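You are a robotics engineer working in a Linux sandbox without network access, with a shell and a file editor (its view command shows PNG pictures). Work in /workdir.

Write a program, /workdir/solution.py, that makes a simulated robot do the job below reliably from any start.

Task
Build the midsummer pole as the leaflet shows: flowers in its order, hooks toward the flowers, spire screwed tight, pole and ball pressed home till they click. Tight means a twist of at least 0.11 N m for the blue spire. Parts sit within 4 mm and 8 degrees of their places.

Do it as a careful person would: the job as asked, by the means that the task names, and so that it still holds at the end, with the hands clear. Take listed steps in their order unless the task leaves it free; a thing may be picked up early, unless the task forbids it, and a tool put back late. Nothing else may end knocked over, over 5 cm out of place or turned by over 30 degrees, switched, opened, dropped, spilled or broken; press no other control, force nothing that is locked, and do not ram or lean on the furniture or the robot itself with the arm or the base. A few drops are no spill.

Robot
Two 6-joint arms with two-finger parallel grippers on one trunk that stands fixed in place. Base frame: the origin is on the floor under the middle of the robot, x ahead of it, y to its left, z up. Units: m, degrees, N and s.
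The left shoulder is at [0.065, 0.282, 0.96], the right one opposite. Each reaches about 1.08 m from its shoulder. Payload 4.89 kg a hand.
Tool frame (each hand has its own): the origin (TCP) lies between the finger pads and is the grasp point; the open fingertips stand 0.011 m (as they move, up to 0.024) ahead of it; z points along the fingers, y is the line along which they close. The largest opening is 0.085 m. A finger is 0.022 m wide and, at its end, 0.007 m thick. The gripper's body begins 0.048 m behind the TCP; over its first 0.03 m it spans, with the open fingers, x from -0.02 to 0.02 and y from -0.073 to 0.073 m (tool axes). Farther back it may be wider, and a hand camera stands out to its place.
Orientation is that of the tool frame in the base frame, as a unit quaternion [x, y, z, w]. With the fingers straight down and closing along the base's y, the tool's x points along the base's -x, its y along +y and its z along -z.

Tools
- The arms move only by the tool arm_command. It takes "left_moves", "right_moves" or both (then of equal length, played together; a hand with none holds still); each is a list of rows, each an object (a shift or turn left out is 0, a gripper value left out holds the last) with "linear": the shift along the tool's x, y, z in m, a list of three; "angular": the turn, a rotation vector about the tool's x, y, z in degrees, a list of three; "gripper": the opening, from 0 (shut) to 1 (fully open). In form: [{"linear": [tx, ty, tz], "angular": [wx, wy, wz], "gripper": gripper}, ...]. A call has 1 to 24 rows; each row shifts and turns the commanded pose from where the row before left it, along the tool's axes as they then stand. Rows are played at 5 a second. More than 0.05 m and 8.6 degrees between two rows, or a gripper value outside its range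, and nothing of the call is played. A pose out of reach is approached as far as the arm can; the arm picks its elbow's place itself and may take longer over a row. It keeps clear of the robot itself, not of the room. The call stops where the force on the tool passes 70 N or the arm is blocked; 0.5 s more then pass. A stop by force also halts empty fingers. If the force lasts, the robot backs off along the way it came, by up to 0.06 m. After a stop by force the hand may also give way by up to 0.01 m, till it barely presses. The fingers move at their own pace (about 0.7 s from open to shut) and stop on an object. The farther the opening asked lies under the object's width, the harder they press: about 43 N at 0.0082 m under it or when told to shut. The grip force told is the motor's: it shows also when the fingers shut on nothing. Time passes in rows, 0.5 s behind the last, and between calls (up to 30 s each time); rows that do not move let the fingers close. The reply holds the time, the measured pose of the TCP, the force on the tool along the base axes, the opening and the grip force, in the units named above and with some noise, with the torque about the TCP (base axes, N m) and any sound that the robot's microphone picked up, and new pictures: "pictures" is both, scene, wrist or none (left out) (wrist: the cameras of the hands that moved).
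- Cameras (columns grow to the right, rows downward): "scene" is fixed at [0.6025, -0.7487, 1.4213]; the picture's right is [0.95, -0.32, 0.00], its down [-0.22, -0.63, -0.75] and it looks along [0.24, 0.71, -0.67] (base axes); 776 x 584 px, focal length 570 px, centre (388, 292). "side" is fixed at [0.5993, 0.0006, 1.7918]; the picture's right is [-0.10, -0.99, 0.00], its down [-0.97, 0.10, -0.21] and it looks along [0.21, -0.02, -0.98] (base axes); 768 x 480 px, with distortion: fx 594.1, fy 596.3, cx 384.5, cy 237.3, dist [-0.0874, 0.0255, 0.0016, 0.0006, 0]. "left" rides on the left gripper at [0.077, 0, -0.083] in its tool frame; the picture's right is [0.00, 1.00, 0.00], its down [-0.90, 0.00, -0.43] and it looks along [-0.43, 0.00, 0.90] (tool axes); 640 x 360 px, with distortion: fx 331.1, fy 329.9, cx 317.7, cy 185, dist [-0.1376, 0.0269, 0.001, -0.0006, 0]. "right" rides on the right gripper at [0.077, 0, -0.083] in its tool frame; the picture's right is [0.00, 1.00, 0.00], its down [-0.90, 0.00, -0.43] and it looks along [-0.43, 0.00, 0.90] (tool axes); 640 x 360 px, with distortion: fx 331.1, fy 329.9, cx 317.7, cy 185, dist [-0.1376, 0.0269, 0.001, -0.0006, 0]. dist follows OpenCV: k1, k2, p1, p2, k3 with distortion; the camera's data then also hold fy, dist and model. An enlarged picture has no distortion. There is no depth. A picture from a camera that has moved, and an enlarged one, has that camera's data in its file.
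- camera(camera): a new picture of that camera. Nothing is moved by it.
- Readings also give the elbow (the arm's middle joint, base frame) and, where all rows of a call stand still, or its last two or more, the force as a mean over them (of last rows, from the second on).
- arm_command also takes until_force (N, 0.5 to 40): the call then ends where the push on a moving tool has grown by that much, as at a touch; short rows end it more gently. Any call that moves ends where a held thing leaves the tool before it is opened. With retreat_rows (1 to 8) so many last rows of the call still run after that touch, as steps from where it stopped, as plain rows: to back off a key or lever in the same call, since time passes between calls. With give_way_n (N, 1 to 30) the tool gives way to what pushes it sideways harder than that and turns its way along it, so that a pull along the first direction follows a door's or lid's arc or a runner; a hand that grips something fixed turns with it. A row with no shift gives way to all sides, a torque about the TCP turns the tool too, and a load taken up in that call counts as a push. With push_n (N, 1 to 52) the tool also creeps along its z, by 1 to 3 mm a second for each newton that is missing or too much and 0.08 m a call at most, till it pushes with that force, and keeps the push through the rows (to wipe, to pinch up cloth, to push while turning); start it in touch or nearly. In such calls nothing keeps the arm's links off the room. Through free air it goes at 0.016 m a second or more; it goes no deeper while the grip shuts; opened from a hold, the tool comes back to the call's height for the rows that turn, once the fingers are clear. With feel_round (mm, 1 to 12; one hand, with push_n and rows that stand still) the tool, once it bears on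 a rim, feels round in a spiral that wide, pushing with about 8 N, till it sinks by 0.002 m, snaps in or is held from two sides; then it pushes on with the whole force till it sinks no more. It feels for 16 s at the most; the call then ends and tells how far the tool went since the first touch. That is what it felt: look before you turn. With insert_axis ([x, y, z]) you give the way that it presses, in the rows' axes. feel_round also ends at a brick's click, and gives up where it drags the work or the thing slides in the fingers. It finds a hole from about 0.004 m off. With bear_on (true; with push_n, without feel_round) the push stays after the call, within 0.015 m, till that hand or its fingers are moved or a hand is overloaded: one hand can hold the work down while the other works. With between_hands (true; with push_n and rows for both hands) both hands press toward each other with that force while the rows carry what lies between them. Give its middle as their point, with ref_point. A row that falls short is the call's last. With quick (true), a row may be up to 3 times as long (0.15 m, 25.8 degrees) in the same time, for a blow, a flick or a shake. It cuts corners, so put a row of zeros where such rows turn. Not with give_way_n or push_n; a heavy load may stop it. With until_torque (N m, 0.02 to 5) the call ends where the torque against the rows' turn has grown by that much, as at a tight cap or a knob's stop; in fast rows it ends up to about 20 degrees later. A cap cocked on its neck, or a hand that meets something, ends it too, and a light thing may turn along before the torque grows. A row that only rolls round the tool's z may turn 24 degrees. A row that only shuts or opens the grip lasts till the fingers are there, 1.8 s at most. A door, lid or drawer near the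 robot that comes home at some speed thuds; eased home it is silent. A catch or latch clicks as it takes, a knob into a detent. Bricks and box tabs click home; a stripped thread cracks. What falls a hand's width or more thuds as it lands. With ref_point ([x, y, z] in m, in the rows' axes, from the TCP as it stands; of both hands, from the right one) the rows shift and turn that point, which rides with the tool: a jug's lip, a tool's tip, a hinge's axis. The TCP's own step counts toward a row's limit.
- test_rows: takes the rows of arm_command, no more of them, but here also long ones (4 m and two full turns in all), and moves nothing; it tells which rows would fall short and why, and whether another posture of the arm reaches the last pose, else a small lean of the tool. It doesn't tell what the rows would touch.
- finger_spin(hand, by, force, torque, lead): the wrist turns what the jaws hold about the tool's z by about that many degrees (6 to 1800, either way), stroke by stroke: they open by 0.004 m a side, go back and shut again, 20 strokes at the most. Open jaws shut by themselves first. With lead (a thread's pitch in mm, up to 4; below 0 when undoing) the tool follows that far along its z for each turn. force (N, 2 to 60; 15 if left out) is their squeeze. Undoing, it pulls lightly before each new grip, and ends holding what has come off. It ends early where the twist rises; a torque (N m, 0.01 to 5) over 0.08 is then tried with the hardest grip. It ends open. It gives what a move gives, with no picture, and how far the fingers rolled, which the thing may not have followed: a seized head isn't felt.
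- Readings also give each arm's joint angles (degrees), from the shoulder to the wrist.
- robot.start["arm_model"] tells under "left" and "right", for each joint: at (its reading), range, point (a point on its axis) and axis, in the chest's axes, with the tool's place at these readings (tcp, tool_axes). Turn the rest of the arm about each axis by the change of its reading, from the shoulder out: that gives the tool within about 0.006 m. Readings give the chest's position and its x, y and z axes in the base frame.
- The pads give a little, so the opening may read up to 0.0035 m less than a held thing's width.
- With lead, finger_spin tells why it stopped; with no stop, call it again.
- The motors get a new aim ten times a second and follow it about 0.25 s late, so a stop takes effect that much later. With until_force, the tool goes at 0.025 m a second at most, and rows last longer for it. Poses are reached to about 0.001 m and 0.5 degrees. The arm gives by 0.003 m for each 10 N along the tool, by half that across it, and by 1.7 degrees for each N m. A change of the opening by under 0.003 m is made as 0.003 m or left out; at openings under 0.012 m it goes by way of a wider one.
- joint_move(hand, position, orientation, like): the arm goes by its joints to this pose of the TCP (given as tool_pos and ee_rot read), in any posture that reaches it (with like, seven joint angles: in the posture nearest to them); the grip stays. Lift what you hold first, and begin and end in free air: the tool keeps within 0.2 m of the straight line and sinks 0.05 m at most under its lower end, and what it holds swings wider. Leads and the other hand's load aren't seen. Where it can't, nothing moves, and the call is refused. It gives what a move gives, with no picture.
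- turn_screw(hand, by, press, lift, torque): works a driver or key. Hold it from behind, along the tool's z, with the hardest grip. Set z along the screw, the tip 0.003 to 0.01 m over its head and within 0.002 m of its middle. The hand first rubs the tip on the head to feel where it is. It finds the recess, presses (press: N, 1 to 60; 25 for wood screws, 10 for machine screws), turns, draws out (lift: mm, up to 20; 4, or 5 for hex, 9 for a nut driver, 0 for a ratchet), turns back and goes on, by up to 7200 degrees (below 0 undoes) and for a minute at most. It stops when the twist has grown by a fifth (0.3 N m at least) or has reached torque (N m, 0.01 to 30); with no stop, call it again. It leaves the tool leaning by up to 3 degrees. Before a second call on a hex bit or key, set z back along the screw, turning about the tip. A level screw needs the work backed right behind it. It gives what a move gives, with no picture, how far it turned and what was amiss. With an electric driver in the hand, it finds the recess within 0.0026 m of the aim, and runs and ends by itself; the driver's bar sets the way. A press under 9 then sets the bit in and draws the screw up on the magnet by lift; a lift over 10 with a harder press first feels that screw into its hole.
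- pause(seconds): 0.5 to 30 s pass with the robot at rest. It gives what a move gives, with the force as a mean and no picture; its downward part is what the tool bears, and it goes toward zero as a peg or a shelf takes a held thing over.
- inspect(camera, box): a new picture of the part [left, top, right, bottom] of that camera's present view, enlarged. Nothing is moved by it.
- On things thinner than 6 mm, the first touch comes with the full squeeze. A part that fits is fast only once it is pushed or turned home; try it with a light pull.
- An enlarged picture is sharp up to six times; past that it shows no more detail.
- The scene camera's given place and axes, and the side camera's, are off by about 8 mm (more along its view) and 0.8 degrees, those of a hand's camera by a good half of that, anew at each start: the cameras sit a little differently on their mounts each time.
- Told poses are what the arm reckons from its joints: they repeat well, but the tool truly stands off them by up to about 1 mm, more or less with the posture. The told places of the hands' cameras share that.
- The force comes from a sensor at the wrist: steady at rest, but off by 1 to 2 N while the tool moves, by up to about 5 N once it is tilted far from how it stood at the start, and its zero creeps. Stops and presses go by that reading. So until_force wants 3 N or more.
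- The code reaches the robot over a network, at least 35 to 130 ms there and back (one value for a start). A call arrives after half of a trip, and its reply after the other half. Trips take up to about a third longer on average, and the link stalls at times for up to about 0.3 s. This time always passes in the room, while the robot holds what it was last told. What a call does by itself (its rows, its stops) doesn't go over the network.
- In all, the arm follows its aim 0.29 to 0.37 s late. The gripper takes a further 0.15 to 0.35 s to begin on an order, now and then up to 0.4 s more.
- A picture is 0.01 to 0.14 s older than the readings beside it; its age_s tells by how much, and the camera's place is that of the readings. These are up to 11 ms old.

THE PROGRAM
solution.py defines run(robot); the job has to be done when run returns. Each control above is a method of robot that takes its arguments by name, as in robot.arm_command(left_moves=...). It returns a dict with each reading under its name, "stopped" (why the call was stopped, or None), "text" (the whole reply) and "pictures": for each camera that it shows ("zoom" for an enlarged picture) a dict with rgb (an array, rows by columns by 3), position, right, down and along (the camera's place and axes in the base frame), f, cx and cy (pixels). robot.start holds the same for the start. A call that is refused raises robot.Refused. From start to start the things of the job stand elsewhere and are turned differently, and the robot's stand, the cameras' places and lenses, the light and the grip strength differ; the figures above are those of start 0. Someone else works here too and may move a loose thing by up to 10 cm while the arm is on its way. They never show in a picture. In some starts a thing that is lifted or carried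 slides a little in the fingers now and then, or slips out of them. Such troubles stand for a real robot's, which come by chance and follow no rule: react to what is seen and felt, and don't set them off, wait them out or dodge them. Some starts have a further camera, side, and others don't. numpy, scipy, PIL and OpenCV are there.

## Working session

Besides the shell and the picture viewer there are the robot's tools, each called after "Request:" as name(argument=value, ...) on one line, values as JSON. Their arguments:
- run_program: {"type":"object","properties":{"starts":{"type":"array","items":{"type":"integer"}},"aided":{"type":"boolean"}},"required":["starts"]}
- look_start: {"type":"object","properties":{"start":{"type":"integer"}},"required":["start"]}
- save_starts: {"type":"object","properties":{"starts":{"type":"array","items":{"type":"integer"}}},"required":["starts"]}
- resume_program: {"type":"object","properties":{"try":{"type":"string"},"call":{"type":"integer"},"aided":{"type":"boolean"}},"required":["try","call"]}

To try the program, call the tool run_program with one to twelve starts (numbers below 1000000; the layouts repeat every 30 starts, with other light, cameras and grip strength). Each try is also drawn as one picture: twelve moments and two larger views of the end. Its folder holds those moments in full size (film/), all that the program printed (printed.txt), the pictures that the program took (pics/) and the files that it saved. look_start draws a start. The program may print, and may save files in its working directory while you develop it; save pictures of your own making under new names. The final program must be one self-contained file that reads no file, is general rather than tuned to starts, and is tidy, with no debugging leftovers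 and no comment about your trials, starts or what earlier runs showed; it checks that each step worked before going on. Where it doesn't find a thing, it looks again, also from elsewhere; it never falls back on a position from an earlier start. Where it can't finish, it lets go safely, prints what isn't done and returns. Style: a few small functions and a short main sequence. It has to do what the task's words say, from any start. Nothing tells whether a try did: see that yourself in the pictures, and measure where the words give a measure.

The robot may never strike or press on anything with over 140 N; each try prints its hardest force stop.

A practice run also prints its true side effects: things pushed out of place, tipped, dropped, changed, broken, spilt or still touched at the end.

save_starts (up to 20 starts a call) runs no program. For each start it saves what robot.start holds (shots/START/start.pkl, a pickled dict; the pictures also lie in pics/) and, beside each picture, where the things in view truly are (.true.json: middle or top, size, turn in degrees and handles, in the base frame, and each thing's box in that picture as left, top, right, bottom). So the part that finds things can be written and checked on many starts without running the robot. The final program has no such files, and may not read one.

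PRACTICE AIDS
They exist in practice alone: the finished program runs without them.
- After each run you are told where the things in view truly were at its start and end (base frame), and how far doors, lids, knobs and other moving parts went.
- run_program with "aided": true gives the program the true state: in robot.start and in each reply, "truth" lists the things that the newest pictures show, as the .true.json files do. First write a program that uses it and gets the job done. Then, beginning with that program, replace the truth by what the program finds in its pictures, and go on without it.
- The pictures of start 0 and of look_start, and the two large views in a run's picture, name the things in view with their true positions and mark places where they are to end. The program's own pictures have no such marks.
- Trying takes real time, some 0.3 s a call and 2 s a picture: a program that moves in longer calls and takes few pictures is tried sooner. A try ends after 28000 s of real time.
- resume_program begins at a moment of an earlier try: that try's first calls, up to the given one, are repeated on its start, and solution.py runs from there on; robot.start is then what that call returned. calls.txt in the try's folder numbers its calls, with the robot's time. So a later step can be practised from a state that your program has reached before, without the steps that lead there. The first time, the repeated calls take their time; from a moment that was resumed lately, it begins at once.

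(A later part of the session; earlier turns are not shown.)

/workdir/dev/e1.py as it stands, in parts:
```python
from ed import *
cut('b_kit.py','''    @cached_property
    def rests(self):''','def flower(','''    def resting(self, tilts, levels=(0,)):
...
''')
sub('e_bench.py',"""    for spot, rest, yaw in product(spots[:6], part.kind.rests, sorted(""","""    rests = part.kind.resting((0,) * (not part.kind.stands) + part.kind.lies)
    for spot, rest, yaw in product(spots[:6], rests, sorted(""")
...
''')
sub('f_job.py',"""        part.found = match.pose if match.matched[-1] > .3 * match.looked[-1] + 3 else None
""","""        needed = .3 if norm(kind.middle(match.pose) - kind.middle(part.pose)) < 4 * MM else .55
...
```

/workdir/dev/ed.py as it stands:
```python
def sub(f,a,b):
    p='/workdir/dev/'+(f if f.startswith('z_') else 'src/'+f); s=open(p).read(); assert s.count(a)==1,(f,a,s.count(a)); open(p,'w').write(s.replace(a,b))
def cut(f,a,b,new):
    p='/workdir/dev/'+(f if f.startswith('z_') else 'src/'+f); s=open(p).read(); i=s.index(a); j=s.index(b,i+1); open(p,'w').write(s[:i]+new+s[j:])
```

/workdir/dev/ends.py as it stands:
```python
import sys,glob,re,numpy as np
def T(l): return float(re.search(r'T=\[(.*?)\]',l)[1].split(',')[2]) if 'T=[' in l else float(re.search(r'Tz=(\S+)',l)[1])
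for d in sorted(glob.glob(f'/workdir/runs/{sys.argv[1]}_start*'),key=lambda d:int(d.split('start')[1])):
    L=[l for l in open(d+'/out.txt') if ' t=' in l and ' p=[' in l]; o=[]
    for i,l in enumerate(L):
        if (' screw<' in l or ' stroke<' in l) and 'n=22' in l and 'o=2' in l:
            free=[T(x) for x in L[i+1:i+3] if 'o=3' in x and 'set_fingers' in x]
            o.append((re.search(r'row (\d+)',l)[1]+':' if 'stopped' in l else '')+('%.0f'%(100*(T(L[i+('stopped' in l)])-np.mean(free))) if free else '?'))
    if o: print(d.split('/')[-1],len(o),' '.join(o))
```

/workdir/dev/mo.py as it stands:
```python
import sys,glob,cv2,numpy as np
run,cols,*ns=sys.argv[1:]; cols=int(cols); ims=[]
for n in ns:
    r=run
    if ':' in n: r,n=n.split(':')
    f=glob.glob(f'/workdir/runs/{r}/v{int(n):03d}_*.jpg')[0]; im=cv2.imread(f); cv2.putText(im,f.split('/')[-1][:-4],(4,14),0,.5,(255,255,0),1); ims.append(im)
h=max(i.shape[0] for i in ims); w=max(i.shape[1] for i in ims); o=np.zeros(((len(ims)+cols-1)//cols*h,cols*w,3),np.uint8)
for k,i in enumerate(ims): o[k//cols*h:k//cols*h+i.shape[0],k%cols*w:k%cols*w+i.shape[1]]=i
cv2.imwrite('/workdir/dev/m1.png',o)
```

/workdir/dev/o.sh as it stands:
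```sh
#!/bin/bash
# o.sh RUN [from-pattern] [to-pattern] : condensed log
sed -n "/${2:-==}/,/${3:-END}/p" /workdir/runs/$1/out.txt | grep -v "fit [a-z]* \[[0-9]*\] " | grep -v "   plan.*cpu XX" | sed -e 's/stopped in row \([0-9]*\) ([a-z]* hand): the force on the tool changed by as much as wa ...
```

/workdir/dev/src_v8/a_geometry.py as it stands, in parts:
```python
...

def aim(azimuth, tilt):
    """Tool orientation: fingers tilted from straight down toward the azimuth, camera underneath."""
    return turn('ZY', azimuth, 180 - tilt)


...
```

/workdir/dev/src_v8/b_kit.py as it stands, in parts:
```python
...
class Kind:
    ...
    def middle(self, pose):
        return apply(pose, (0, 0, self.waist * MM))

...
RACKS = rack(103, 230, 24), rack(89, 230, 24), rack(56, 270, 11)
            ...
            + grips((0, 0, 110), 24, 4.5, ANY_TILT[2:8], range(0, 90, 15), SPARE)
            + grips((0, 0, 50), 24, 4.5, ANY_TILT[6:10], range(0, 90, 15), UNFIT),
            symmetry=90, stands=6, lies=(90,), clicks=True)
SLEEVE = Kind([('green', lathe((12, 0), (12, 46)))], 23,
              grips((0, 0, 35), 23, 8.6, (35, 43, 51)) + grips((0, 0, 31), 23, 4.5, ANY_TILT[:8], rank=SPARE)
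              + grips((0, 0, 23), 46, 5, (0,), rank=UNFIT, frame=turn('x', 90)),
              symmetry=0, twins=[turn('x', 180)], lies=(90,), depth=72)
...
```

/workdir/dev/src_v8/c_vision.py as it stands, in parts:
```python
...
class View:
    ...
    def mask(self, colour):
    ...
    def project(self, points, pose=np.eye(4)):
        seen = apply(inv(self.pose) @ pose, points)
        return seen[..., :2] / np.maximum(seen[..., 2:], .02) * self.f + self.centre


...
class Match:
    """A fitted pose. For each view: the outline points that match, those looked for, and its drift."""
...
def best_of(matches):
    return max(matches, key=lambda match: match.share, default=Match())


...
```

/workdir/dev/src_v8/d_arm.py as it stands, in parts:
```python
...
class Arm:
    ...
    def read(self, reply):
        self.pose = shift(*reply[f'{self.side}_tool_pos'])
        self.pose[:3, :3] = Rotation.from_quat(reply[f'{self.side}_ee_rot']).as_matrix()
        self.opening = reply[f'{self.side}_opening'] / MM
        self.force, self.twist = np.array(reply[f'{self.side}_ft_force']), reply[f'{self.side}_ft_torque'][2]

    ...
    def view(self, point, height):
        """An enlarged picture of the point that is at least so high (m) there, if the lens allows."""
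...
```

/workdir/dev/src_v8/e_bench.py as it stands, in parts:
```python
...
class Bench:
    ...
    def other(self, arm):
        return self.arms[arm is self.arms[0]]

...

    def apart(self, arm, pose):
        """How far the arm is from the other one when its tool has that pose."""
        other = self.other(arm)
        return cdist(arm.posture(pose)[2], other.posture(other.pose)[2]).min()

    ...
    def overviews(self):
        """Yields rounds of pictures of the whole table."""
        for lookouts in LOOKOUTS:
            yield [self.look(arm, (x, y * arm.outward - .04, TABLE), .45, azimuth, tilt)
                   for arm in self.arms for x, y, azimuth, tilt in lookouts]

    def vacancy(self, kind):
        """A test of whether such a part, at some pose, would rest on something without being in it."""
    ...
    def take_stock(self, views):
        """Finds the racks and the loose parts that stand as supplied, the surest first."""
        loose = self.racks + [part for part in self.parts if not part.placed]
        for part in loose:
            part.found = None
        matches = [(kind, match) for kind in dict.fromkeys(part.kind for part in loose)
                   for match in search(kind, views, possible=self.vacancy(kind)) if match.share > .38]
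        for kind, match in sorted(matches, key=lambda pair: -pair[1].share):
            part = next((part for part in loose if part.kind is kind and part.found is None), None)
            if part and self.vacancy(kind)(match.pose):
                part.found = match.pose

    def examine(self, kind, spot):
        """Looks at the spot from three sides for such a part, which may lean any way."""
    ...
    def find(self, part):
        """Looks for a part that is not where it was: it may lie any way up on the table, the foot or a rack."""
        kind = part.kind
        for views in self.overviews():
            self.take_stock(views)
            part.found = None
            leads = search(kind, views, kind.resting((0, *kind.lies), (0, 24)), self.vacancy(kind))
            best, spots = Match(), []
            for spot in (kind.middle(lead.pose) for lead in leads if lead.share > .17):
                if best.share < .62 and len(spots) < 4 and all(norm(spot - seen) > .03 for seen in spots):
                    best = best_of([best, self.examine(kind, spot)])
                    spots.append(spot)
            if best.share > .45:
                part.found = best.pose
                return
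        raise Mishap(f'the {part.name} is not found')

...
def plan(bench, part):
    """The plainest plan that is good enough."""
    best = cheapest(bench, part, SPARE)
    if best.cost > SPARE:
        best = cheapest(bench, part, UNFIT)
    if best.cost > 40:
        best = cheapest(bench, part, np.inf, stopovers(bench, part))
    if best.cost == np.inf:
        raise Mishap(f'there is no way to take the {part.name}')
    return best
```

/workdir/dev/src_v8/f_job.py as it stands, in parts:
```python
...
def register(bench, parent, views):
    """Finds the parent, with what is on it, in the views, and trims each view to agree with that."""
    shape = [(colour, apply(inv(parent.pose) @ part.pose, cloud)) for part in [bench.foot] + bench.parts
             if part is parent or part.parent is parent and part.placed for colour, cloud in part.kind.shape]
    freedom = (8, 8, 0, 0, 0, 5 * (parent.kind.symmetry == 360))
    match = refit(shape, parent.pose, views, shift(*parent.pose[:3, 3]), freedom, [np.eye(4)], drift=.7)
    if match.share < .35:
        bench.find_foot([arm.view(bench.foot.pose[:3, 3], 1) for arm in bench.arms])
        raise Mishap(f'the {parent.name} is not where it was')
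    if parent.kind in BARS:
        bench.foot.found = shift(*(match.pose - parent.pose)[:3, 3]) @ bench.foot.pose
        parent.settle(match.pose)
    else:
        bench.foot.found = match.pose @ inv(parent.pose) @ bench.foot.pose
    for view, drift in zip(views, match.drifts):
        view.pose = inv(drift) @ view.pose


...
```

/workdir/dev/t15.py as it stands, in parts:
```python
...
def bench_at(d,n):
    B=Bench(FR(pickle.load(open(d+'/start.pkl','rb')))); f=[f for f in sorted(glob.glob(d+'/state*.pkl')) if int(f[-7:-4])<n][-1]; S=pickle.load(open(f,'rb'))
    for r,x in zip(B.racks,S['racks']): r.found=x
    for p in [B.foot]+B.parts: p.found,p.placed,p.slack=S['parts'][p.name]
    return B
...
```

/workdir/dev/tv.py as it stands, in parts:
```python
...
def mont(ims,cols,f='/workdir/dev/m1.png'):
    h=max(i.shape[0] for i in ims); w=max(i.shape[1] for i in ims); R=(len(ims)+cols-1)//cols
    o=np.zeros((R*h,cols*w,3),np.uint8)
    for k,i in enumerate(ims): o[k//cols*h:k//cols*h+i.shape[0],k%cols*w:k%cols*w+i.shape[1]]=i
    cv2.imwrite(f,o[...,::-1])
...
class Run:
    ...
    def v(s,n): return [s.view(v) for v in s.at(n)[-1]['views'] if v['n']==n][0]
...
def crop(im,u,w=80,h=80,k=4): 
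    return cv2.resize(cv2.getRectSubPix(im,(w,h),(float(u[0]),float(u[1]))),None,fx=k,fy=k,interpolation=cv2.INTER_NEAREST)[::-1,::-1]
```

Request:
run_program(starts=[34,33,39,41,44,48,49,30])

```text
start 34: the program ran to its end; ended at 1204 s after 513 calls; force stops 0; side effects: none; picture: runs/032_start34/film.png
truly, at the start (base frame, m): pole foot middle [0.858, -0.048, 0.752], turned -92.0 degrees; long crossbar middle [0.712, -0.299, 0.747], turned -92.0 degrees; large wreath middle [0.782, 0.374, 0.771], turned -94.0 degrees; large wreath middle [0.777, 0.302, 0.771], turned -94.0 degrees; short crossbar middle [0.796, -0.309, 0.747], turned -95.0 degrees; small wreath middle [0.773, 0.23, 0.766], turned -94.0 degrees; small wreath middle [0.768, 0.158, 0.766], turned -94.0 degrees; pole sleeve middle [0.81, -0.436, 0.763], turned -72.0 degrees; white flower middle [0.928, 0.164, 0.775], turned -96.0 degrees; blue flower middle [0.994, 0.245, 0.775], turned -96.0 degrees; yellow flower middle [0.945, 0.337, 0.775], turned -96.0 degrees; pink flower middle [0.988, 0.187, 0.775], turned -96.0 degrees; red flower middle [0.933, 0.222, 0.775], turned -96.0 degrees; purple flower middle [0.939, 0.279, 0.775], turned -96.0 degrees; orange flower middle [1.0, 0.302, 0.775], turned -96.0 degrees; little birch middle [0.914, -0.298, 0.796], turned -84.0 degrees
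truly, at the end (base frame, m): pole foot middle [0.859, -0.05, 0.752], turned -99.0 degrees; long crossbar middle [0.864, -0.051, 0.915], turned -100.0 degrees; large wreath middle [0.839, -0.14, 0.898], turned -99.0 degrees; large wreath middle [0.87, 0.041, 0.898], turned -99.0 degrees; short crossbar middle [0.864, -0.051, 0.975], turned -100.0 degrees; small wreath middle [0.862, -0.008, 0.963], turned -100.0 degrees; small wreath middle [0.846, -0.09, 0.963], turned -102.0 degrees; pole sleeve middle [0.878, -0.054, 0.945], turned -53.0 degrees; white flower middle [0.832, 0.067, 0.775], turned -98.0 degrees; blue flower middle [0.825, 0.029, 0.775], turned -159.0 degrees; yellow flower middle [0.82, -0.006, 0.775], turned -159.0 degrees; pink flower middle [0.814, -0.042, 0.775], turned -158.0 degrees; red flower middle [0.809, -0.079, 0.775], turned -159.0 degrees; purple flower middle [0.802, -0.116, 0.775], turned -160.0 degrees; orange flower middle [0.796, -0.153, 0.775], turned -160.0 degrees; little birch middle [0.883, -0.16, 0.796], turned -78.0 degrees
Trouble: the pole is not in the hand.

start 33: the program ran to its end; ended at 1161 s after 519 calls; force stops 0; side effects: none; picture: runs/032_start33/film.png
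truly, at the start (base frame, m): pole foot middle [0.848, -0.052, 0.752], turned -85.0 degrees; long crossbar middle [0.728, -0.366, 0.747], turned -92.0 degrees; large wreath middle [0.767, 0.378, 0.771], turned -96.0 degrees; large wreath middle [0.759, 0.306, 0.771], turned -96.0 degrees; short crossbar middle [0.826, -0.315, 0.747], turned -80.0 degrees; small wreath middle [0.75, 0.235, 0.766], turned -96.0 degrees; small wreath middle [0.742, 0.163, 0.766], turned -96.0 degrees; pole sleeve middle [0.905, -0.303, 0.763], turned -55.0 degrees; white flower middle [0.881, 0.159, 0.775], turned -80.0 degrees; blue flower middle [0.923, 0.255, 0.775], turned -80.0 degrees; yellow flower middle [0.851, 0.33, 0.775], turned -80.0 degrees; pink flower middle [0.933, 0.198, 0.775], turned -80.0 degrees; red flower middle [0.871, 0.216, 0.775], turned -80.0 degrees; purple flower middle [0.861, 0.273, 0.775], turned -80.0 degrees; orange flower middle [0.913, 0.312, 0.775], turned -80.0 degrees; little birch middle [1.02, -0.155, 0.796], turned -80.0 degrees
truly, at the end (base frame, m): pole foot middle [0.859, -0.054, 0.752], turned -89.0 degrees; long crossbar middle [0.863, -0.054, 0.915], turned -90.0 degrees; large wreath middle [0.853, -0.146, 0.898], turned -90.0 degrees; large wreath middle [0.854, 0.038, 0.898], turned -90.0 degrees; short crossbar middle [0.864, -0.053, 0.975], turned -91.0 degrees; small wreath middle [0.854, -0.011, 0.964], turned -90.0 degrees; small wreath middle [0.853, -0.095, 0.963], turned -91.0 degrees; pole sleeve middle [0.879, -0.053, 0.945], turned -97.0 degrees; white flower middle [0.812, 0.057, 0.775], turned -90.0 degrees; blue flower middle [0.812, 0.019, 0.775], turned -150.0 degrees; yellow flower middle [0.812, -0.018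, 0.775], turned -149.0 degrees; pink flower middle [0.813, -0.055, 0.775], turned -150.0 degrees; red flower middle [0.813, -0.092, 0.775], turned -150.0 degrees; purple flower middle [0.814, -0.128, 0.775], turned -150.0 degrees; orange flower middle [0.814, -0.165, 0.775], turned -151.0 degrees; little birch middle [0.9, -0.158, 0.796], turned -95.0 degrees
Trouble: the fingers missed the long bar.
Trouble: the sleeve is not in the hand.
Trouble: the short bar is not in the hand.

start 39: the program ran to its end; ended at 1201 s after 496 calls; force stops 0; side effects: none; picture: runs/032_start39/film.png
truly, at the start (base frame, m): pole foot middle [0.856, -0.053, 0.752], turned -95.0 degrees; long crossbar middle [0.689, -0.322, 0.747], turned -83.0 degrees; large wreath middle [0.659, 0.274, 0.771], turned -90.0 degrees; large wreath middle [0.659, 0.202, 0.771], turned -90.0 degrees; short crossbar middle [0.824, -0.285, 0.747], turned -73.0 degrees; small wreath middle [0.66, 0.13, 0.766], turned -90.0 degrees; small wreath middle [0.66, 0.058, 0.766], turned -90.0 degrees; pole sleeve middle [0.801, -0.426, 0.763], turned -94.0 degrees; white flower middle [0.892, 0.191, 0.775], turned -83.0 degrees; blue flower middle [0.938, 0.285, 0.775], turned -83.0 degrees; yellow flower middle [0.87, 0.364, 0.775], turned -83.0 degrees; pink flower middle [0.946, 0.227, 0.775], turned -83.0 degrees; red flower middle [0.885, 0.249, 0.775], turned -83.0 degrees; purple flower middle [0.877, 0.306, 0.775], turned -83.0 degrees; orange flower middle [0.931, 0.342, 0.775], turned -83.0 degrees; little birch middle [0.971, -0.254, 0.796], turned -98.0 degrees
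truly, at the end (base frame, m): pole foot middle [0.864, -0.055, 0.752], turned -97.0 degrees; long crossbar middle [0.869, -0.056, 0.915], turned -98.0 degrees; large wreath middle [0.846, -0.145, 0.898], turned -99.0 degrees; large wreath middle [0.787, 0.12, 0.745], turned -93.0 degrees; short crossbar middle [0.869, -0.056, 0.975], turned -97.0 degrees; small wreath middle [0.864, -0.013, 0.963], turned -97.0 degrees; small wreath middle [0.853, -0.096, 0.963], turned -98.0 degrees; pole sleeve middle [0.883, -0.058, 0.945], turned -70.0 degrees; white flower middle [0.833, 0.061, 0.775], turned -96.0 degrees; blue flower middle [0.828, 0.024, 0.775], turned -158.0 degrees; yellow flower middle [0.824, -0.013, 0.775], turned -158.0 degrees; pink flower middle [0.819, -0.049, 0.775], turned -157.0 degrees; red flower middle [0.814, -0.086, 0.775], turned -157.0 degrees; purple flower middle [0.81, -0.123, 0.775], turned -158.0 degrees; orange flower middle [0.805, -0.16, 0.775], turned -157.0 degrees; little birch middle [0.89, -0.164, 0.796], turned -90.0 degrees
Trouble: the long bar is not in the hand.
Trouble: the large left wreath is not in the hand.
Trouble: there is no way to take the large left wreath.
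Trouble: there is no way to take the large left wreath.
Trouble: there is no way to take the large left wreath.
Trouble: there is no way to take the large left wreath.

start 41: the program ran to its end; ended at 1415 s after 589 calls; force stops 0; side effects: none; picture: runs/032_start41/film.png
truly, at the start (base frame, m): pole foot middle [0.844, -0.045, 0.752], turned -95.0 degrees; long crossbar middle [0.713, -0.286, 0.747], turned -85.0 degrees; large wreath middle [0.721, 0.363, 0.771], turned -96.0 degrees; large wreath middle [0.713, 0.292, 0.771], turned -96.0 degrees; short crossbar middle [0.94, -0.312, 0.747], turned -96.0 degrees; small wreath middle [0.705, 0.22, 0.766], turned -96.0 degrees; small wreath middle [0.697, 0.149, 0.766], turned -96.0 degrees; pole sleeve middle [0.799, -0.34, 0.763], turned -70.0 degrees; white flower middle [0.912, 0.167, 0.775], turned -74.0 degrees; blue flower middle [0.943, 0.266, 0.775], turned -74.0 degrees; yellow flower middle [0.864, 0.334, 0.775], turned -74.0 degrees; pink flower middle [0.959, 0.21, 0.775], turned -74.0 degrees; red flower middle [0.896, 0.222, 0.775], turned -74.0 degrees; purple flower middle [0.88, 0.278, 0.775], turned -74.0 degrees; orange flower middle [0.928, 0.322, 0.775], turned -74.0 degrees; little birch middle [1.052, -0.164, 0.796], turned -88.0 degrees
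truly, at the end (base frame, m): pole foot middle [0.851, -0.048, 0.752], turned -99.0 degrees; long crossbar middle [0.856, -0.049, 0.915], turned -98.0 degrees; large wreath middle [0.86, 0.043, 0.899], turned -98.0 degrees; large wreath middle [0.833, -0.137, 0.898], turned -98.0 degrees; short crossbar middle [0.856, -0.048, 0.975], turned -100.0 degrees; small wreath middle [0.839, -0.088, 0.964], turned -102.0 degrees; small wreath middle [0.853, -0.005, 0.964], turned -103.0 degrees; pole sleeve middle [0.871, -0.051, 0.945], turned -56.0 degrees; white flower middle [0.823, 0.069, 0.775], turned -98.0 degrees; blue flower middle [0.818, 0.033, 0.775], turned -158.0 degrees; yellow flower middle [0.812, -0.004, 0.775], turned -158.0 degrees; pink flower middle [0.806, -0.04, 0.775], turned -159.0 degrees; red flower middle [0.8, -0.077, 0.775], turned -159.0 degrees; purple flower middle [0.794, -0.114, 0.775], turned -159.0 degrees; orange flower middle [0.788, -0.15, 0.775], turned -158.0 degrees; little birch middle [0.874, -0.157, 0.796], turned -105.0 degrees
Trouble: the right birch is not in the hand.
Trouble: the short bar is not in the hand.
Trouble: the pole is not where it was.

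start 44: the program ran to its end; ended at 1445 s after 547 calls; force stops 0; side effects: none; picture: runs/032_start44/film.png
truly, at the start (base frame, m): pole foot middle [0.882, -0.032, 0.752], turned -86.0 degrees; long crossbar middle [0.671, -0.323, 0.747], turned -98.0 degrees; large wreath middle [0.729, 0.38, 0.771], turned -73.0 degrees; large wreath middle [0.75, 0.311, 0.771], turned -73.0 degrees; short crossbar middle [0.797, -0.312, 0.747], turned -91.0 degrees; small wreath middle [0.771, 0.242, 0.766], turned -73.0 degrees; small wreath middle [0.793, 0.173, 0.766], turned -73.0 degrees; pole sleeve middle [0.777, -0.437, 0.763], turned -73.0 degrees; white flower middle [0.899, 0.169, 0.775], turned -87.0 degrees; blue flower middle [0.952, 0.26, 0.775], turned -87.0 degrees; yellow flower middle [0.889, 0.343, 0.775], turned -87.0 degrees; pink flower middle [0.956, 0.202, 0.775], turned -87.0 degrees; red flower middle [0.896, 0.227, 0.775], turned -87.0 degrees; purple flower middle [0.892, 0.285, 0.775], turned -87.0 degrees; orange flower middle [0.949, 0.317, 0.775], turned -87.0 degrees; little birch middle [0.927, -0.237, 0.796], turned -77.0 degrees
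truly, at the end (base frame, m): pole foot middle [0.882, -0.032, 0.752], turned -86.0 degrees; long crossbar middle [0.888, -0.032, 0.915], turned -86.0 degrees; large wreath middle [0.729, 0.38, 0.771], turned -73.0 degrees; large wreath middle [0.75, 0.311, 0.771], turned -73.0 degrees; short crossbar middle [0.797, -0.312, 0.747], turned -91.0 degrees; small wreath middle [0.771, 0.242, 0.766], turned -73.0 degrees; small wreath middle [0.793, 0.173, 0.766], turned -73.0 degrees; pole sleeve middle [0.874, -0.139, 0.775], turned -28.0 degrees; white flower middle [0.829, 0.076, 0.775], turned -85.0 degrees; blue flower middle [0.832, 0.039, 0.775], turned -147.0 degrees; yellow flower middle [0.835, 0.002, 0.775], turned -146.0 degrees; pink flower middle [0.837, -0.035, 0.775], turned -146.0 degrees; red flower middle [0.839, -0.072, 0.775], turned -146.0 degrees; purple flower middle [0.842, -0.109, 0.775], turned -146.0 degrees; orange flower middle [0.842, -0.144, 0.775], turned -140.0 degrees; little birch middle [0.932, -0.136, 0.796], turned -73.0 degrees
Trouble: the sleeve is not in the hand.
Trouble: the sleeve is not found.
Trouble: the sleeve is not found.
Trouble: the sleeve is not found.
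Trouble: the sleeve is not found.
Stopped: the sleeve could not be mounted. Not done: sleeve, short bar, spire, ball, large left wreath, large right wreath, small left wreath, small right wreath

start 48: the program ran to its end; ended at 1279 s after 546 calls; force stops 0; side effects: none; picture: runs/032_start48/film.png
truly, at the start (base frame, m): pole foot middle [0.851, -0.05, 0.752], turned -86.0 degrees; long crossbar middle [0.702, -0.333, 0.747], turned -101.0 degrees; large wreath middle [0.67, 0.367, 0.771], turned -85.0 degrees; large wreath middle [0.676, 0.296, 0.771], turned -85.0 degrees; short crossbar middle [0.797, -0.287, 0.747], turned -94.0 degrees; small wreath middle [0.682, 0.224, 0.766], turned -85.0 degrees; small wreath middle [0.688, 0.152, 0.766], turned -85.0 degrees; pole sleeve middle [0.777, -0.436, 0.763], turned -89.0 degrees; white flower middle [0.853, 0.201, 0.775], turned -105.0 degrees; blue flower middle [0.931, 0.271, 0.775], turned -105.0 degrees; yellow flower middle [0.897, 0.37, 0.775], turned -105.0 degrees; pink flower middle [0.916, 0.215, 0.775], turned -105.0 degrees; red flower middle [0.868, 0.257, 0.775], turned -105.0 degrees; purple flower middle [0.882, 0.313, 0.775], turned -105.0 degrees; orange flower middle [0.946, 0.327, 0.775], turned -105.0 degrees; little birch middle [0.991, -0.283, 0.796], turned -115.0 degrees
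truly, at the end (base frame, m): pole foot middle [0.853, -0.053, 0.752], turned -89.0 degrees; long crossbar middle [0.858, -0.053, 0.915], turned -89.0 degrees; large wreath middle [0.847, 0.038, 0.898], turned -89.0 degrees; large wreath middle [0.849, -0.146, 0.898], turned -88.0 degrees; short crossbar middle [0.858, -0.053, 0.975], turned -89.0 degrees; small wreath middle [0.848, -0.096, 0.964], turned -87.0 degrees; small wreath middle [0.847, -0.012, 0.963], turned -89.0 degrees; pole sleeve middle [0.872, -0.053, 0.945], turned -52.0 degrees; white flower middle [0.805, 0.056, 0.775], turned -149.0 degrees; blue flower middle [0.805, 0.02, 0.775], turned -149.0 degrees; yellow flower middle [0.807, -0.017, 0.775], turned 151.0 degrees; pink flower middle [0.807, -0.054, 0.775], turned -149.0 degrees; red flower middle [0.809, -0.091, 0.775], turned -149.0 degrees; purple flower middle [0.809, -0.128, 0.775], turned 151.0 degrees; orange flower middle [0.81, -0.165, 0.775], turned -149.0 degrees; little birch middle [0.893, -0.154, 0.796], turned -114.0 degrees
Trouble: the long bar is not in the hand.
Trouble: the short bar is not in the hand.
Trouble: the small right wreath is not in the hand.

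start 49: the program ran to its end; ended at 546 s after 239 calls; force stops 0; side effects: none; picture: runs/032_start49/film.png
truly, at the start (base frame, m): pole foot middle [0.889, -0.049, 0.752], turned -101.0 degrees; long crossbar middle [0.741, -0.31, 0.747], turned -91.0 degrees; large wreath middle [0.738, 0.4, 0.771], turned -95.0 degrees; large wreath middle [0.732, 0.328, 0.771], turned -95.0 degrees; short crossbar middle [0.863, -0.28, 0.747], turned -82.0 degrees; small wreath middle [0.726, 0.256, 0.766], turned -95.0 degrees; small wreath middle [0.719, 0.185, 0.766], turned -95.0 degrees; pole sleeve middle [0.811, -0.396, 0.763], turned -78.0 degrees; white flower middle [0.835, 0.141, 0.775], turned -90.0 degrees; blue flower middle [0.892, 0.228, 0.775], turned -90.0 degrees; yellow flower middle [0.834, 0.315, 0.775], turned -90.0 degrees; pink flower middle [0.893, 0.17, 0.775], turned -90.0 degrees; red flower middle [0.834, 0.199, 0.775], turned -90.0 degrees; purple flower middle [0.834, 0.257, 0.775], turned -90.0 degrees; orange flower middle [0.892, 0.286, 0.775], turned -90.0 degrees; little birch middle [0.969, -0.279, 0.796], turned -85.0 degrees
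truly, at the end (base frame, m): pole foot middle [0.889, -0.049, 0.752], turned -101.0 degrees; long crossbar middle [0.741, -0.31, 0.747], turned -91.0 degrees; large wreath middle [0.738, 0.4, 0.771], turned -95.0 degrees; large wreath middle [0.732, 0.328, 0.771], turned -95.0 degrees; short crossbar middle [0.863, -0.28, 0.747], turned -82.0 degrees; small wreath middle [0.726, 0.256, 0.766], turned -95.0 degrees; small wreath middle [0.719, 0.185, 0.766], turned -95.0 degrees; pole sleeve middle [0.811, -0.396, 0.763], turned -78.0 degrees; white flower middle [0.865, 0.069, 0.775], turned -100.0 degrees; blue flower middle [0.858, 0.032, 0.775], turned -43.0 degrees; yellow flower middle [0.852, -0.004, 0.775], turned -162.0 degrees; pink flower middle [0.844, -0.04, 0.775], turned -160.0 degrees; red flower middle [0.837, -0.077, 0.775], turned -161.0 degrees; purple flower middle [0.83, -0.113, 0.775], turned -161.0 degrees; orange flower middle [0.823, -0.149, 0.775], turned -164.0 degrees; little birch middle [0.949, 0.047, 0.796], turned -66.0 degrees
Trouble: the pole is not in the hand.
Trouble: there is no way to take the pole.
Trouble: there is no way to take the pole.
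Trouble: there is no way to take the pole.
Trouble: there is no way to take the pole.
Stopped: the pole could not be mounted. Not done: pole, long bar, sleeve, short bar, spire, ball, large left wreath, large right wreath, small left wreath, small right wreath

start 30: the program ran to its end; ended at 1317 s after 545 calls; force stops 0; side effects: none; picture: runs/032_start30/film.png
truly, at the start (base frame, m): pole foot middle [0.899, -0.052, 0.752], turned -86.0 degrees; long crossbar middle [0.721, -0.335, 0.747], turned -91.0 degrees; large wreath middle [0.704, 0.333, 0.771], turned -87.0 degrees; large wreath middle [0.708, 0.261, 0.771], turned -87.0 degrees; short crossbar middle [0.827, -0.269, 0.747], turned -92.0 degrees; small wreath middle [0.711, 0.189, 0.766], turned -87.0 degrees; small wreath middle [0.715, 0.117, 0.766], turned -87.0 degrees; pole sleeve middle [0.826, -0.376, 0.763], turned -108.0 degrees; white flower middle [0.82, 0.182, 0.775], turned -100.0 degrees; blue flower middle [0.892, 0.257, 0.775], turned -100.0 degrees; yellow flower middle [0.849, 0.353, 0.775], turned -100.0 degrees; pink flower middle [0.882, 0.2, 0.775], turned -100.0 degrees; red flower middle [0.83, 0.239, 0.775], turned -100.0 degrees; purple flower middle [0.84, 0.296, 0.775], turned -100.0 degrees; orange flower middle [0.902, 0.315, 0.775], turned -100.0 degrees; little birch middle [0.927, -0.262, 0.796], turned -86.0 degrees
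truly, at the end (base frame, m): pole foot middle [0.903, -0.055, 0.752], turned -89.0 degrees; long crossbar middle [0.907, -0.055, 0.915], turned -89.0 degrees; large wreath middle [0.897, 0.037, 0.899], turned -90.0 degrees; large wreath middle [0.897, -0.146, 0.898], turned -89.0 degrees; short crossbar middle [0.908, -0.054, 0.975], turned -90.0 degrees; small wreath middle [0.898, -0.096, 0.963], turned -89.0 degrees; small wreath middle [0.898, -0.012, 0.964], turned -90.0 degrees; pole sleeve middle [0.922, -0.054, 0.945], turned -52.0 degrees; white flower middle [0.855, 0.054, 0.775], turned -89.0 degrees; blue flower middle [0.855, 0.018, 0.775], turned -150.0 degrees; yellow flower middle [0.857, -0.02, 0.775], turned -149.0 degrees; pink flower middle [0.857, -0.055, 0.775], turned -150.0 degrees; red flower middle [0.858, -0.094, 0.775], turned -149.0 degrees; purple flower middle [0.858, -0.13, 0.775], turned -148.0 degrees; orange flower middle [0.859, -0.167, 0.775], turned -151.0 degrees; little birch middle [0.941, 0.05, 0.796], turned -69.0 degrees
Trouble: the sleeve is not in the hand.
Trouble: the short bar is not in the hand.
```

```bash
cd /workdir/dev; python ends.py 032 | cut -c1-120; grep -h "  found\|INJECTED" ../runs/032_start{39,44,49}/out.txt | cut -c1-120; grep "  search" ../runs/032_start44/out.txt | head -6 | cut -c1-230; python - <<'E'
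import cv2,glob,numpy as np
ims=[cv2.imread(sorted(glob.glob(f'/workdir/runs/032_start{s}/v*_scene.jpeg'))[0])[60:560,150:700] for s in (39,44,49)]
cv2.imwrite('/workdir/dev/m1.png',np.hstack(ims))
E
./o.sh 032_start41 "== short" "== ball" | grep -v "stock \|look<\|travel<look\|stroke\|search \[" | cut -c1-160 | sed -e 's/ T=\[[^]]*\]//' | grep -v " t=" | tail -32
```

```text
032_start30 17 -4 3 0 3 -1 0 1 2 -2 5 -1 -2 2 0 -1 12:19 7:25
032_start33 17 1 1 5 -1 4 4 1 4 1 2 1 1 3 4 4 16:24 3:26
032_start34 17 2 -2 2 -2 6 21:0 2 22:-3 21:-3 19:3 19:1 20:0 -4 18:2 22:3 16:15 9:14
032_start39 17 1 3 4 3 2 2 1 4 3 3 4 0 2 -1 6 14:22 3:19
032_start41 18 2 1 0 5 0 6 0 -2 -2 2 -1 1 0 4 0 15 3:24 3:19
032_start48 18 0 1 -5 0 7 -1 4 -1 1 4 -1 3 2 1 0 21 3:21 3:34
  INJECTED DROP at [ 731.6 -313.2  853.1]
  found long bar [ 714.5 -314.7  746.7] axis [-0.01, 0.0, 1.0]
  INJECTED DROP at [738.3 123.2 915. ]
  found large left wreath [657.8 275.3 771.5] axis [-0.0, -0.02, 1.0]
  found large right wreath [657.7 275.2 771.8] axis [0.0, -0.01, 1.0]
  INJECTED DROP at [ 846.9 -188.7 1010.6]
  INJECTED DROP at [ 958.3 -359.1  881.8]
  found pole [1089.7 -369.1  765.9] axis [0.93, 0.34, -0.14]
  search [235, 237, 239, 241, 243, 245] cpu 17 [812.5  56.8 776. ] up-0.00 0.53| [812.5  56.8 776. ] up0.00 0.53| [820.4 -21.1 776. ] up0.00 0.44| [820.4 -21.1 776. ] up-0.00 0.44| [818.6   1.7 776. ] up0.00 0.43|
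  search [247, 249, 251] cpu 17 [816.2  18.2 776.9] up-0.87 0.22| [816.2  18.2 776.9] up0.87 0.22| [808.8  79.  776.9] up-0.87 0.21| [808.8  79.  776.9] up0.87 0.21| [808.8  79.  776.9] up-0.87 0.21|
  search [253, 255, 258] cpu 40 [821.1 -57.1 776. ] up0.00 0.28| [821.1 -57.1 776. ] up-0.00 0.28| [823.  -57.9 772.9] up-0.50 0.26| [823.  -57.9 772.9] up0.50 0.26| [814.2 -20.6 785.9] up-0.50 0.26|
  search [261, 263, 265] cpu 35 [812.8 -38.3 789.9] up-0.87 0.28| [812.8 -38.3 789.9] up-0.87 0.28| [812.8 -38.3 789.9] up0.87 0.28| [812.8 -38.3 789.9] up0.87 0.28| [815.9 -52.6 785.9] up-0.50 0.27|
  search [267, 269, 271] cpu 16 [930.9 -25.2 772.9] up-0.50 0.19| [930.9 -25.2 772.9] up0.50 0.19| [924.7 -65.6 785.9] up-0.50 0.19| [924.7 -65.6 785.9] up0.50 0.19| [924.8 -19.7 776.9] up-0.87 0.18|
  search [274, 276, 278, 280, 282, 284] cpu 10 [823.1 -84.9 776. ] up0.00 0.33| [823.1 -84.9 776. ] up-0.00 0.33| [817.1  11.3 776. ] up-0.00 0.33| [817.1  11.3 776. ] up0.00 0.33| [913.3 -53.4 787. ] up1.00 0.33|
 plan right c1 w22/36 84/45^ > 85/45^ cpu 0.1
 rest [322] [-1.3 1.4 -0. ] [-0. -0. -0.] 0.85 [211]
 plan right c1 w22/36 84/45^ > 85/45^ cpu 0.1
 INJECTED DROP at [ 812.7 -209.7 998.7]
! mishap: the short bar is not in the hand
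 plan right c4 w22/36 85/45^ > 85/45^ cpu 0.1
 rest [334] [ 1.7 3.7 -0. ] [-0. 0. 1.2] 0.14 [36]
 find short bar
 found short bar [ 822.7 -330.3 746.1] axis [-0.01, 0.01, 1.0]
 plan right c20 w22/36 62/35^ > -60/35^ stopover [ 790. -320. 740.] up1.0 yaw 30 cpu 9.4
 rest [355] [-1.1 2. 0. ] [0. 0. 0.] 0.84 [217]
 plan right c20 w22/36 62/35^ > -60/35^ stopover [ 790. -320. 740.] up1.0 yaw 30 cpu 9.0
 plan right c0 w22/36 120/45^ > 85/45^ cpu 0.2
 rest [368] [0. 0. 0.] [0. 0. 0.] 0.00 [0]
 find short bar
 found short bar [ 728.4 -348. 747.2] axis [-0.03, -0.01, 1.0]
 plan right c1 w22/36 116/45^ > 85/45^ cpu 0.1
 rest [389] [-0.4 0.4 -0. ] [-0. -0. 0.1] 0.77 [165]
 plan right c1 w22/36 116/45^ > 85/45^ cpu 0.1
 reg [396, 397] [ 0.4 -0. 0. ] [-0. 0. 0.] 0.34 [ 14 127] drift [0.5 0.6]
 rest [398, 399] [-0.6 0.5 0. ] [ 0. -0. 0.2] 0.30 [109 60]
! mishap: the pole is not where it was
 reg [402, 403] [-1.3 0.3 0. ] [-0. 0. 0.] 0.37 [ 35 120] drift [1. 1.4]
 measure vs seat [-34.7 2.3 45.2] [ 0.6 0.2 -0.4] | vs guess [-1.1 -0.3 -0.4] [ 0.8 0.3 -0.3] held 0.64 [108 169]
 reg [408, 409] [ 2.4 -1.1 -0. ] [-0. 0. 0.] 0.44 [ 75 136] drift [0.4 0.3]
 measure vs seat [-2.5 1.4 0.9] [0. 0.5 0.2] | vs guess [-2.5 1.4 0.9] [0. 0.5 0.2] free 0.69 [138 178]
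 plan right c-1 w27/41 15/33 > 10/33 cpu 0.4
 rest [413] [-1.1 -0.2 0. ] [0. 0. 0.] 0.76 [72]
 plan right c-1 w27/41 15/33 > 10/33 cpu 0.4
 reg [420, 421] [ 1.3 -0.9 -0. ] [0. 0. 0.] 0.61 [171 165] drift [0.7 0.4]
 measure vs seat [-0.6 -0.2 34.5] [ 0.1 -0.6 0.3] | vs guess [ 1.1 -1.1 0.4] [ 0.1 -0.3 0. ] held 0.63 [63 48]
 rest [504] [-0.8 -2.2 -0. ] [-0. 0. -3.9] 0.50 [203]
```

View /workdir/dev/m1.png

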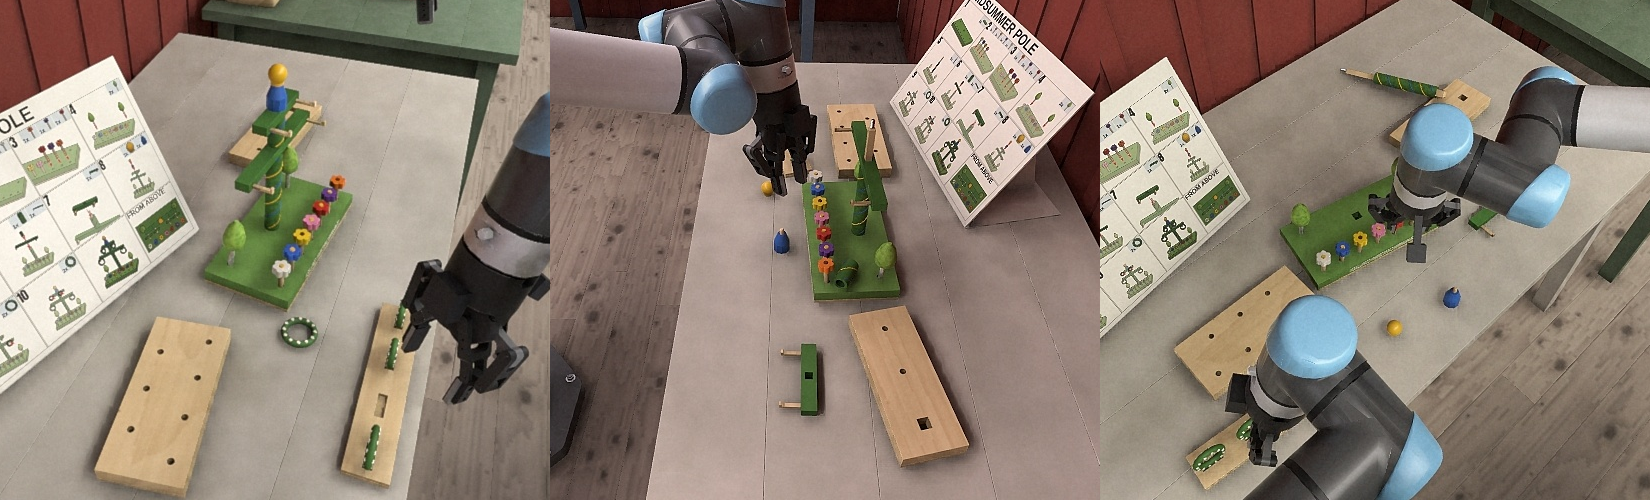

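```bash
cd /workdir/dev; export OMP_NUM_THREADS=1; ./o.sh 032_start39 "== large left" "== large right" | grep -v " t=" | cut -c1-170 | head -24; python - <<'E'
exec(open('/workdir/dev/t15.py').read().split("if __name__")[0])
R=Run('032_start44')
for q in [q for q in R.rec if q['what']=='search' and len(q['views'])==6][:2]:
    print([(k,(SLEEVE.middle(P)*1000).round().tolist(),round(s,2)) for k,(P,s) in enumerate(q['poses']) if norm(SLEEVE.middle(P)[:2]-(.874,-.139))<.035][:4],len(q['poses']))
q=[q for q in R.rec if q['what']=='search' and len(q['views'])==6][0]; V=[R.view(m) for m in q['views']]
mont([crop(v.im,v.project(np.array([.874,-.139,.775])),100,80,3) for v in V]+[crop(np.uint8(np.dstack([v.mask('hole'),v.mask('green'),v.mask('yellow')])*255),v.project(np.array([.874,-.139,.775])),100,80,3) for v in V],6,'/workdir/dev/m2.png')
E
python mo.py 032_start41 2 396 397 402 403
```

```text
 plan left c9 w50.6/57.6 1/40 > -7/40 cpu 0.4
 rest [392] [-0.8 0.7 0. ] [-0. 0. 0.] 0.88 [226]
 plan left c9 w50.6/57.6 1/40 > -7/40 cpu 0.3
 INJECTED DROP at [738.3 123.2 915. ]
! mishap: the large left wreath is not in the hand
 plan left c-0 w50.6/64.6 -7/40 > -7/40 cpu 0.3
 rest [404] [-0.7 -2.1 -0. ] [-0. -0. 0.] 0.09 [23]
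 find large left wreath
 stock rack [908.9 282.7 740. ] 8 [92, 54, 35, 34]
 stock rack [ 960.7 -332.3 740. ] 172 [77, 35, 35, 35]
 stock rack [658.6 167.2 740. ] 0 [65, 37, 35, 30]
 stock large left wreath [658.1 274.8 746. ] 1 [94, 75, 73, 61]
 stock large right wreath [657.6 298.8 746. ] 1 [94, 75, 73, 61]
 stock small left wreath [659.2 130.9 746. ] 1 [94, 94, 81, 52]
 stock small right wreath [659.7 58.9 746. ] -0 [94, 94, 81, 52]
 search [406, 408, 410, 412, 414, 416] cpu 46 [658.1 274.8 771.3] up1.00 0.94| [658.1 274.8 771.3] up1.00 0.94| [659.7 76.5 789.8] up1.00 0.67| [659.7 76.5 789.8] up1.00 
 search [418, 420, 422] cpu 23 [657.9 275.3 771.3] up1.00 0.77| [657.9 275.3 771.3] up1.00 0.77| [655.5 275.3 776.8] up1.00 0.45| [655.5 275.3 776.8] up1.00 0.45| [655.5 
 found large left wreath [657.8 275.3 771.5] axis [-0.0, -0.02, 1.0]
! mishap: there is no way to take the large left wreath
! mishap: there is no way to take the large left wreath
! mishap: there is no way to take the large left wreath
! mishap: there is no way to take the large left wreath
! mishap: the large left wreath could not be mounted
!! MISHAP the large left wreath could not be mounted
[(33, [869.0, -163.0, 787.0], np.float64(0.18)), (34, [873.0, -157.0, 763.0], np.float64(0.17)), (35, [873.0, -157.0, 763.0], np.float64(0.17)), (45, [879.0, -118.0, 763.0], np.float64(0.14))] 98
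[(9, [881.0, -141.0, 776.0], np.float64(0.27)), (10, [881.0, -141.0, 776.0], np.float64(0.27)), (20, [872.0, -135.0, 787.0], np.float64(0.21)), (49, [883.0, -107.0, 776.0], np.float64(0.16))] 110
```

View /workdir/dev/m1.png

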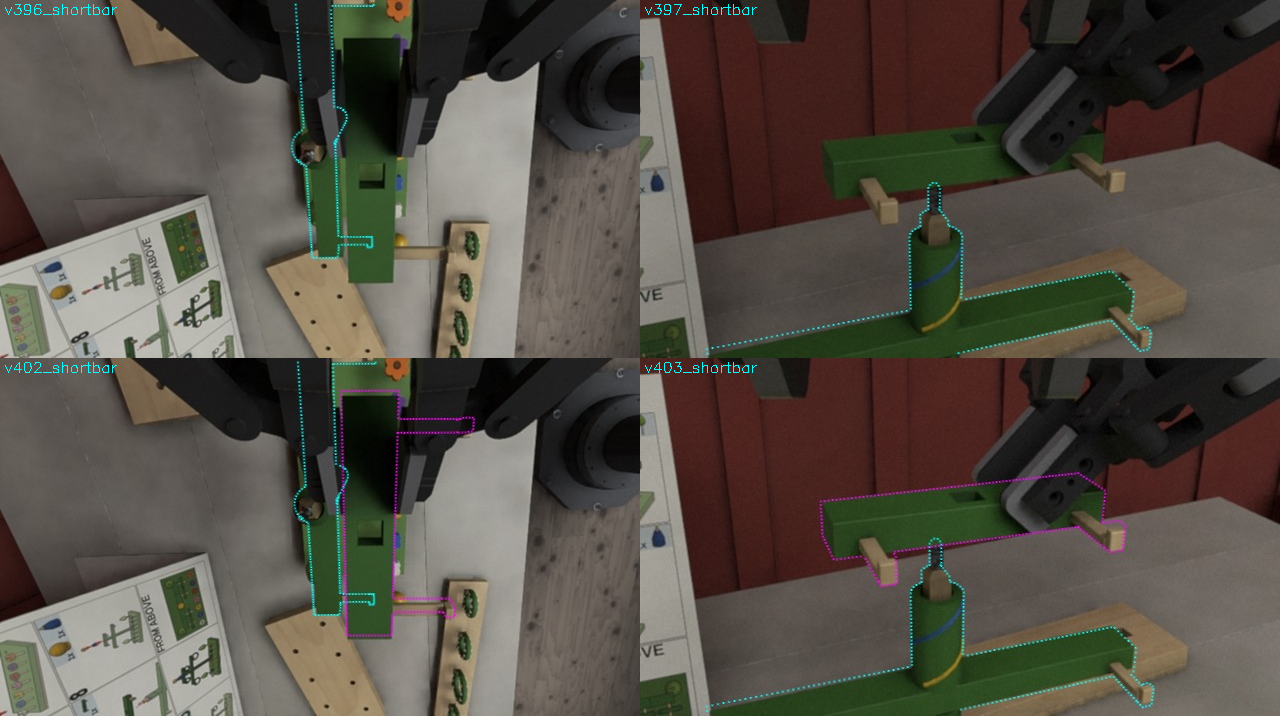

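View /workdir/dev/m2.png

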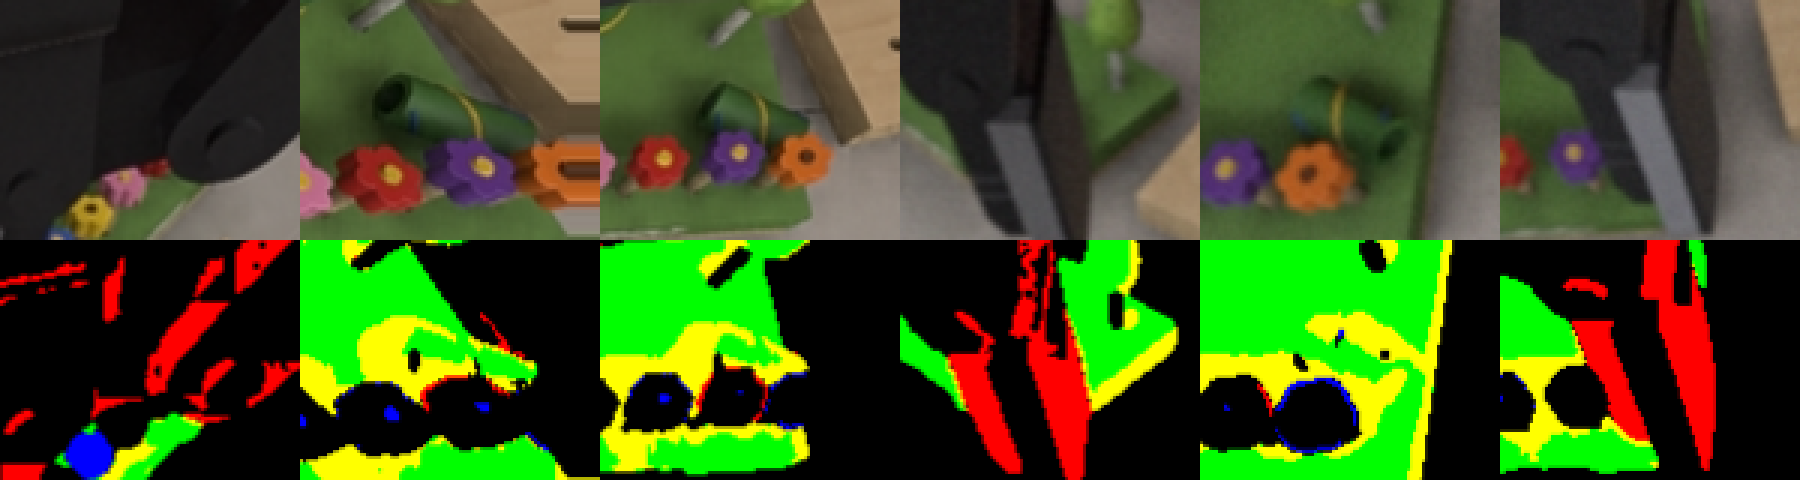

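```bash
cd /workdir/dev; export OMP_NUM_THREADS=1; python - <<'E'
from ed import *
sub('e_bench.py',"""            if part and self.vacancy(kind)(match.pose):
                part.found = match.pose
""","""            taken = [other.kind.middle(other.found) for other in loose[len(RACKS):] if other.found is not None]
            if part and self.vacancy(kind)(match.pose) and (kind in RACKS or apart(kind.middle(match.pose), taken, .045)):
                part.found = match.pose
""")
sub('e_bench.py',"        kind = part.kind\n        for views in self.overviews():\n            self.take_stock(views)","        kind, spots = part.kind, []\n        for views in self.overviews():\n            self.take_stock(views)")
cut('e_bench.py',"            best, spots = Match(), []","            if best.share > .45:","""            best, most = Match(), len(spots) + 6
            for spot in (kind.middle(lead.pose) for lead in leads if lead.share > .17):
                if best.share < .62 and len(spots) < most and apart(spot, spots, .03):
                    best = best_of([best, self.examine(kind, spot)])
                    spots.append(spot)
""")
sub('a_geometry.py',"def aim(",'''def apart(point, others, distance):
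    return all(norm(point - other) > distance for other in others)


def aim(''')
for f in ('e_bench.py','f_job.py'):
    p='src/'+f; s=open(p).read().replace('def apart(self','def spacing(self').replace('.apart(','.spacing('); open(p,'w').write(s)
sub('e_bench.py',"    if best.cost == np.inf:\n","    if best.cost == np.inf:\n        part.found = None\n")
sub('f_job.py',"if match.share < .35:","if match.share < .3:")
sub('b_kit.py',"ANY_TILT[6:10]","ANY_TILT[6:14]")
E
sed -i 's/B.apart(/B.spacing(/' fake.py; python t27.py 032_start49 pole "1089.7,-369.1,765.9,20,98" & python t27.py 032_start44 sleeve "879,-141,776,62,90"; wait; cat > t28.py <<'E'
# take_stock again on recorded overviews; lists differences
exec(open('/workdir/dev/t15.py').read().split("if __name__")[0])
for name in sys.argv[1:]:
    name,_,k=name.partition(':'); R=Run(name); q=[q for q in R.rec if q['what']=='stock'][int(k or 0)]
    B=bench_at(R.dir,max(q['views'][0]['n'],27)); B.take_stock([R.view(m) for m in q['views']]); now=B.racks+[p for p in B.parts if not p.placed]
    print(name,[(p.name,None if p.found is None else p.found[:2,3]) for p,o in zip(now,q['pose']) if (o is None)!=(p.found is None) or o is not None and norm((o-p.found)[:2,3])>.002],flush=True)
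E
python t28.py 032_start39:2 032_start39 032_start30 & python t28.py 032_start41 032_start33 032_start48; wait
```

```text
['pole:r c35 20/37>0/45 via [ 0.65 -0.48] yaw-0 up0', 'pole:r c8 180/30^>-11/60'] set() 24.801047801971436
there is no way to take the sleeve
[] set() 70.3078145980835
032_start39 [('large right wreath', None)]
032_start41 []
032_start39 []
032_start33 []
032_start30 []
032_start48 []
```

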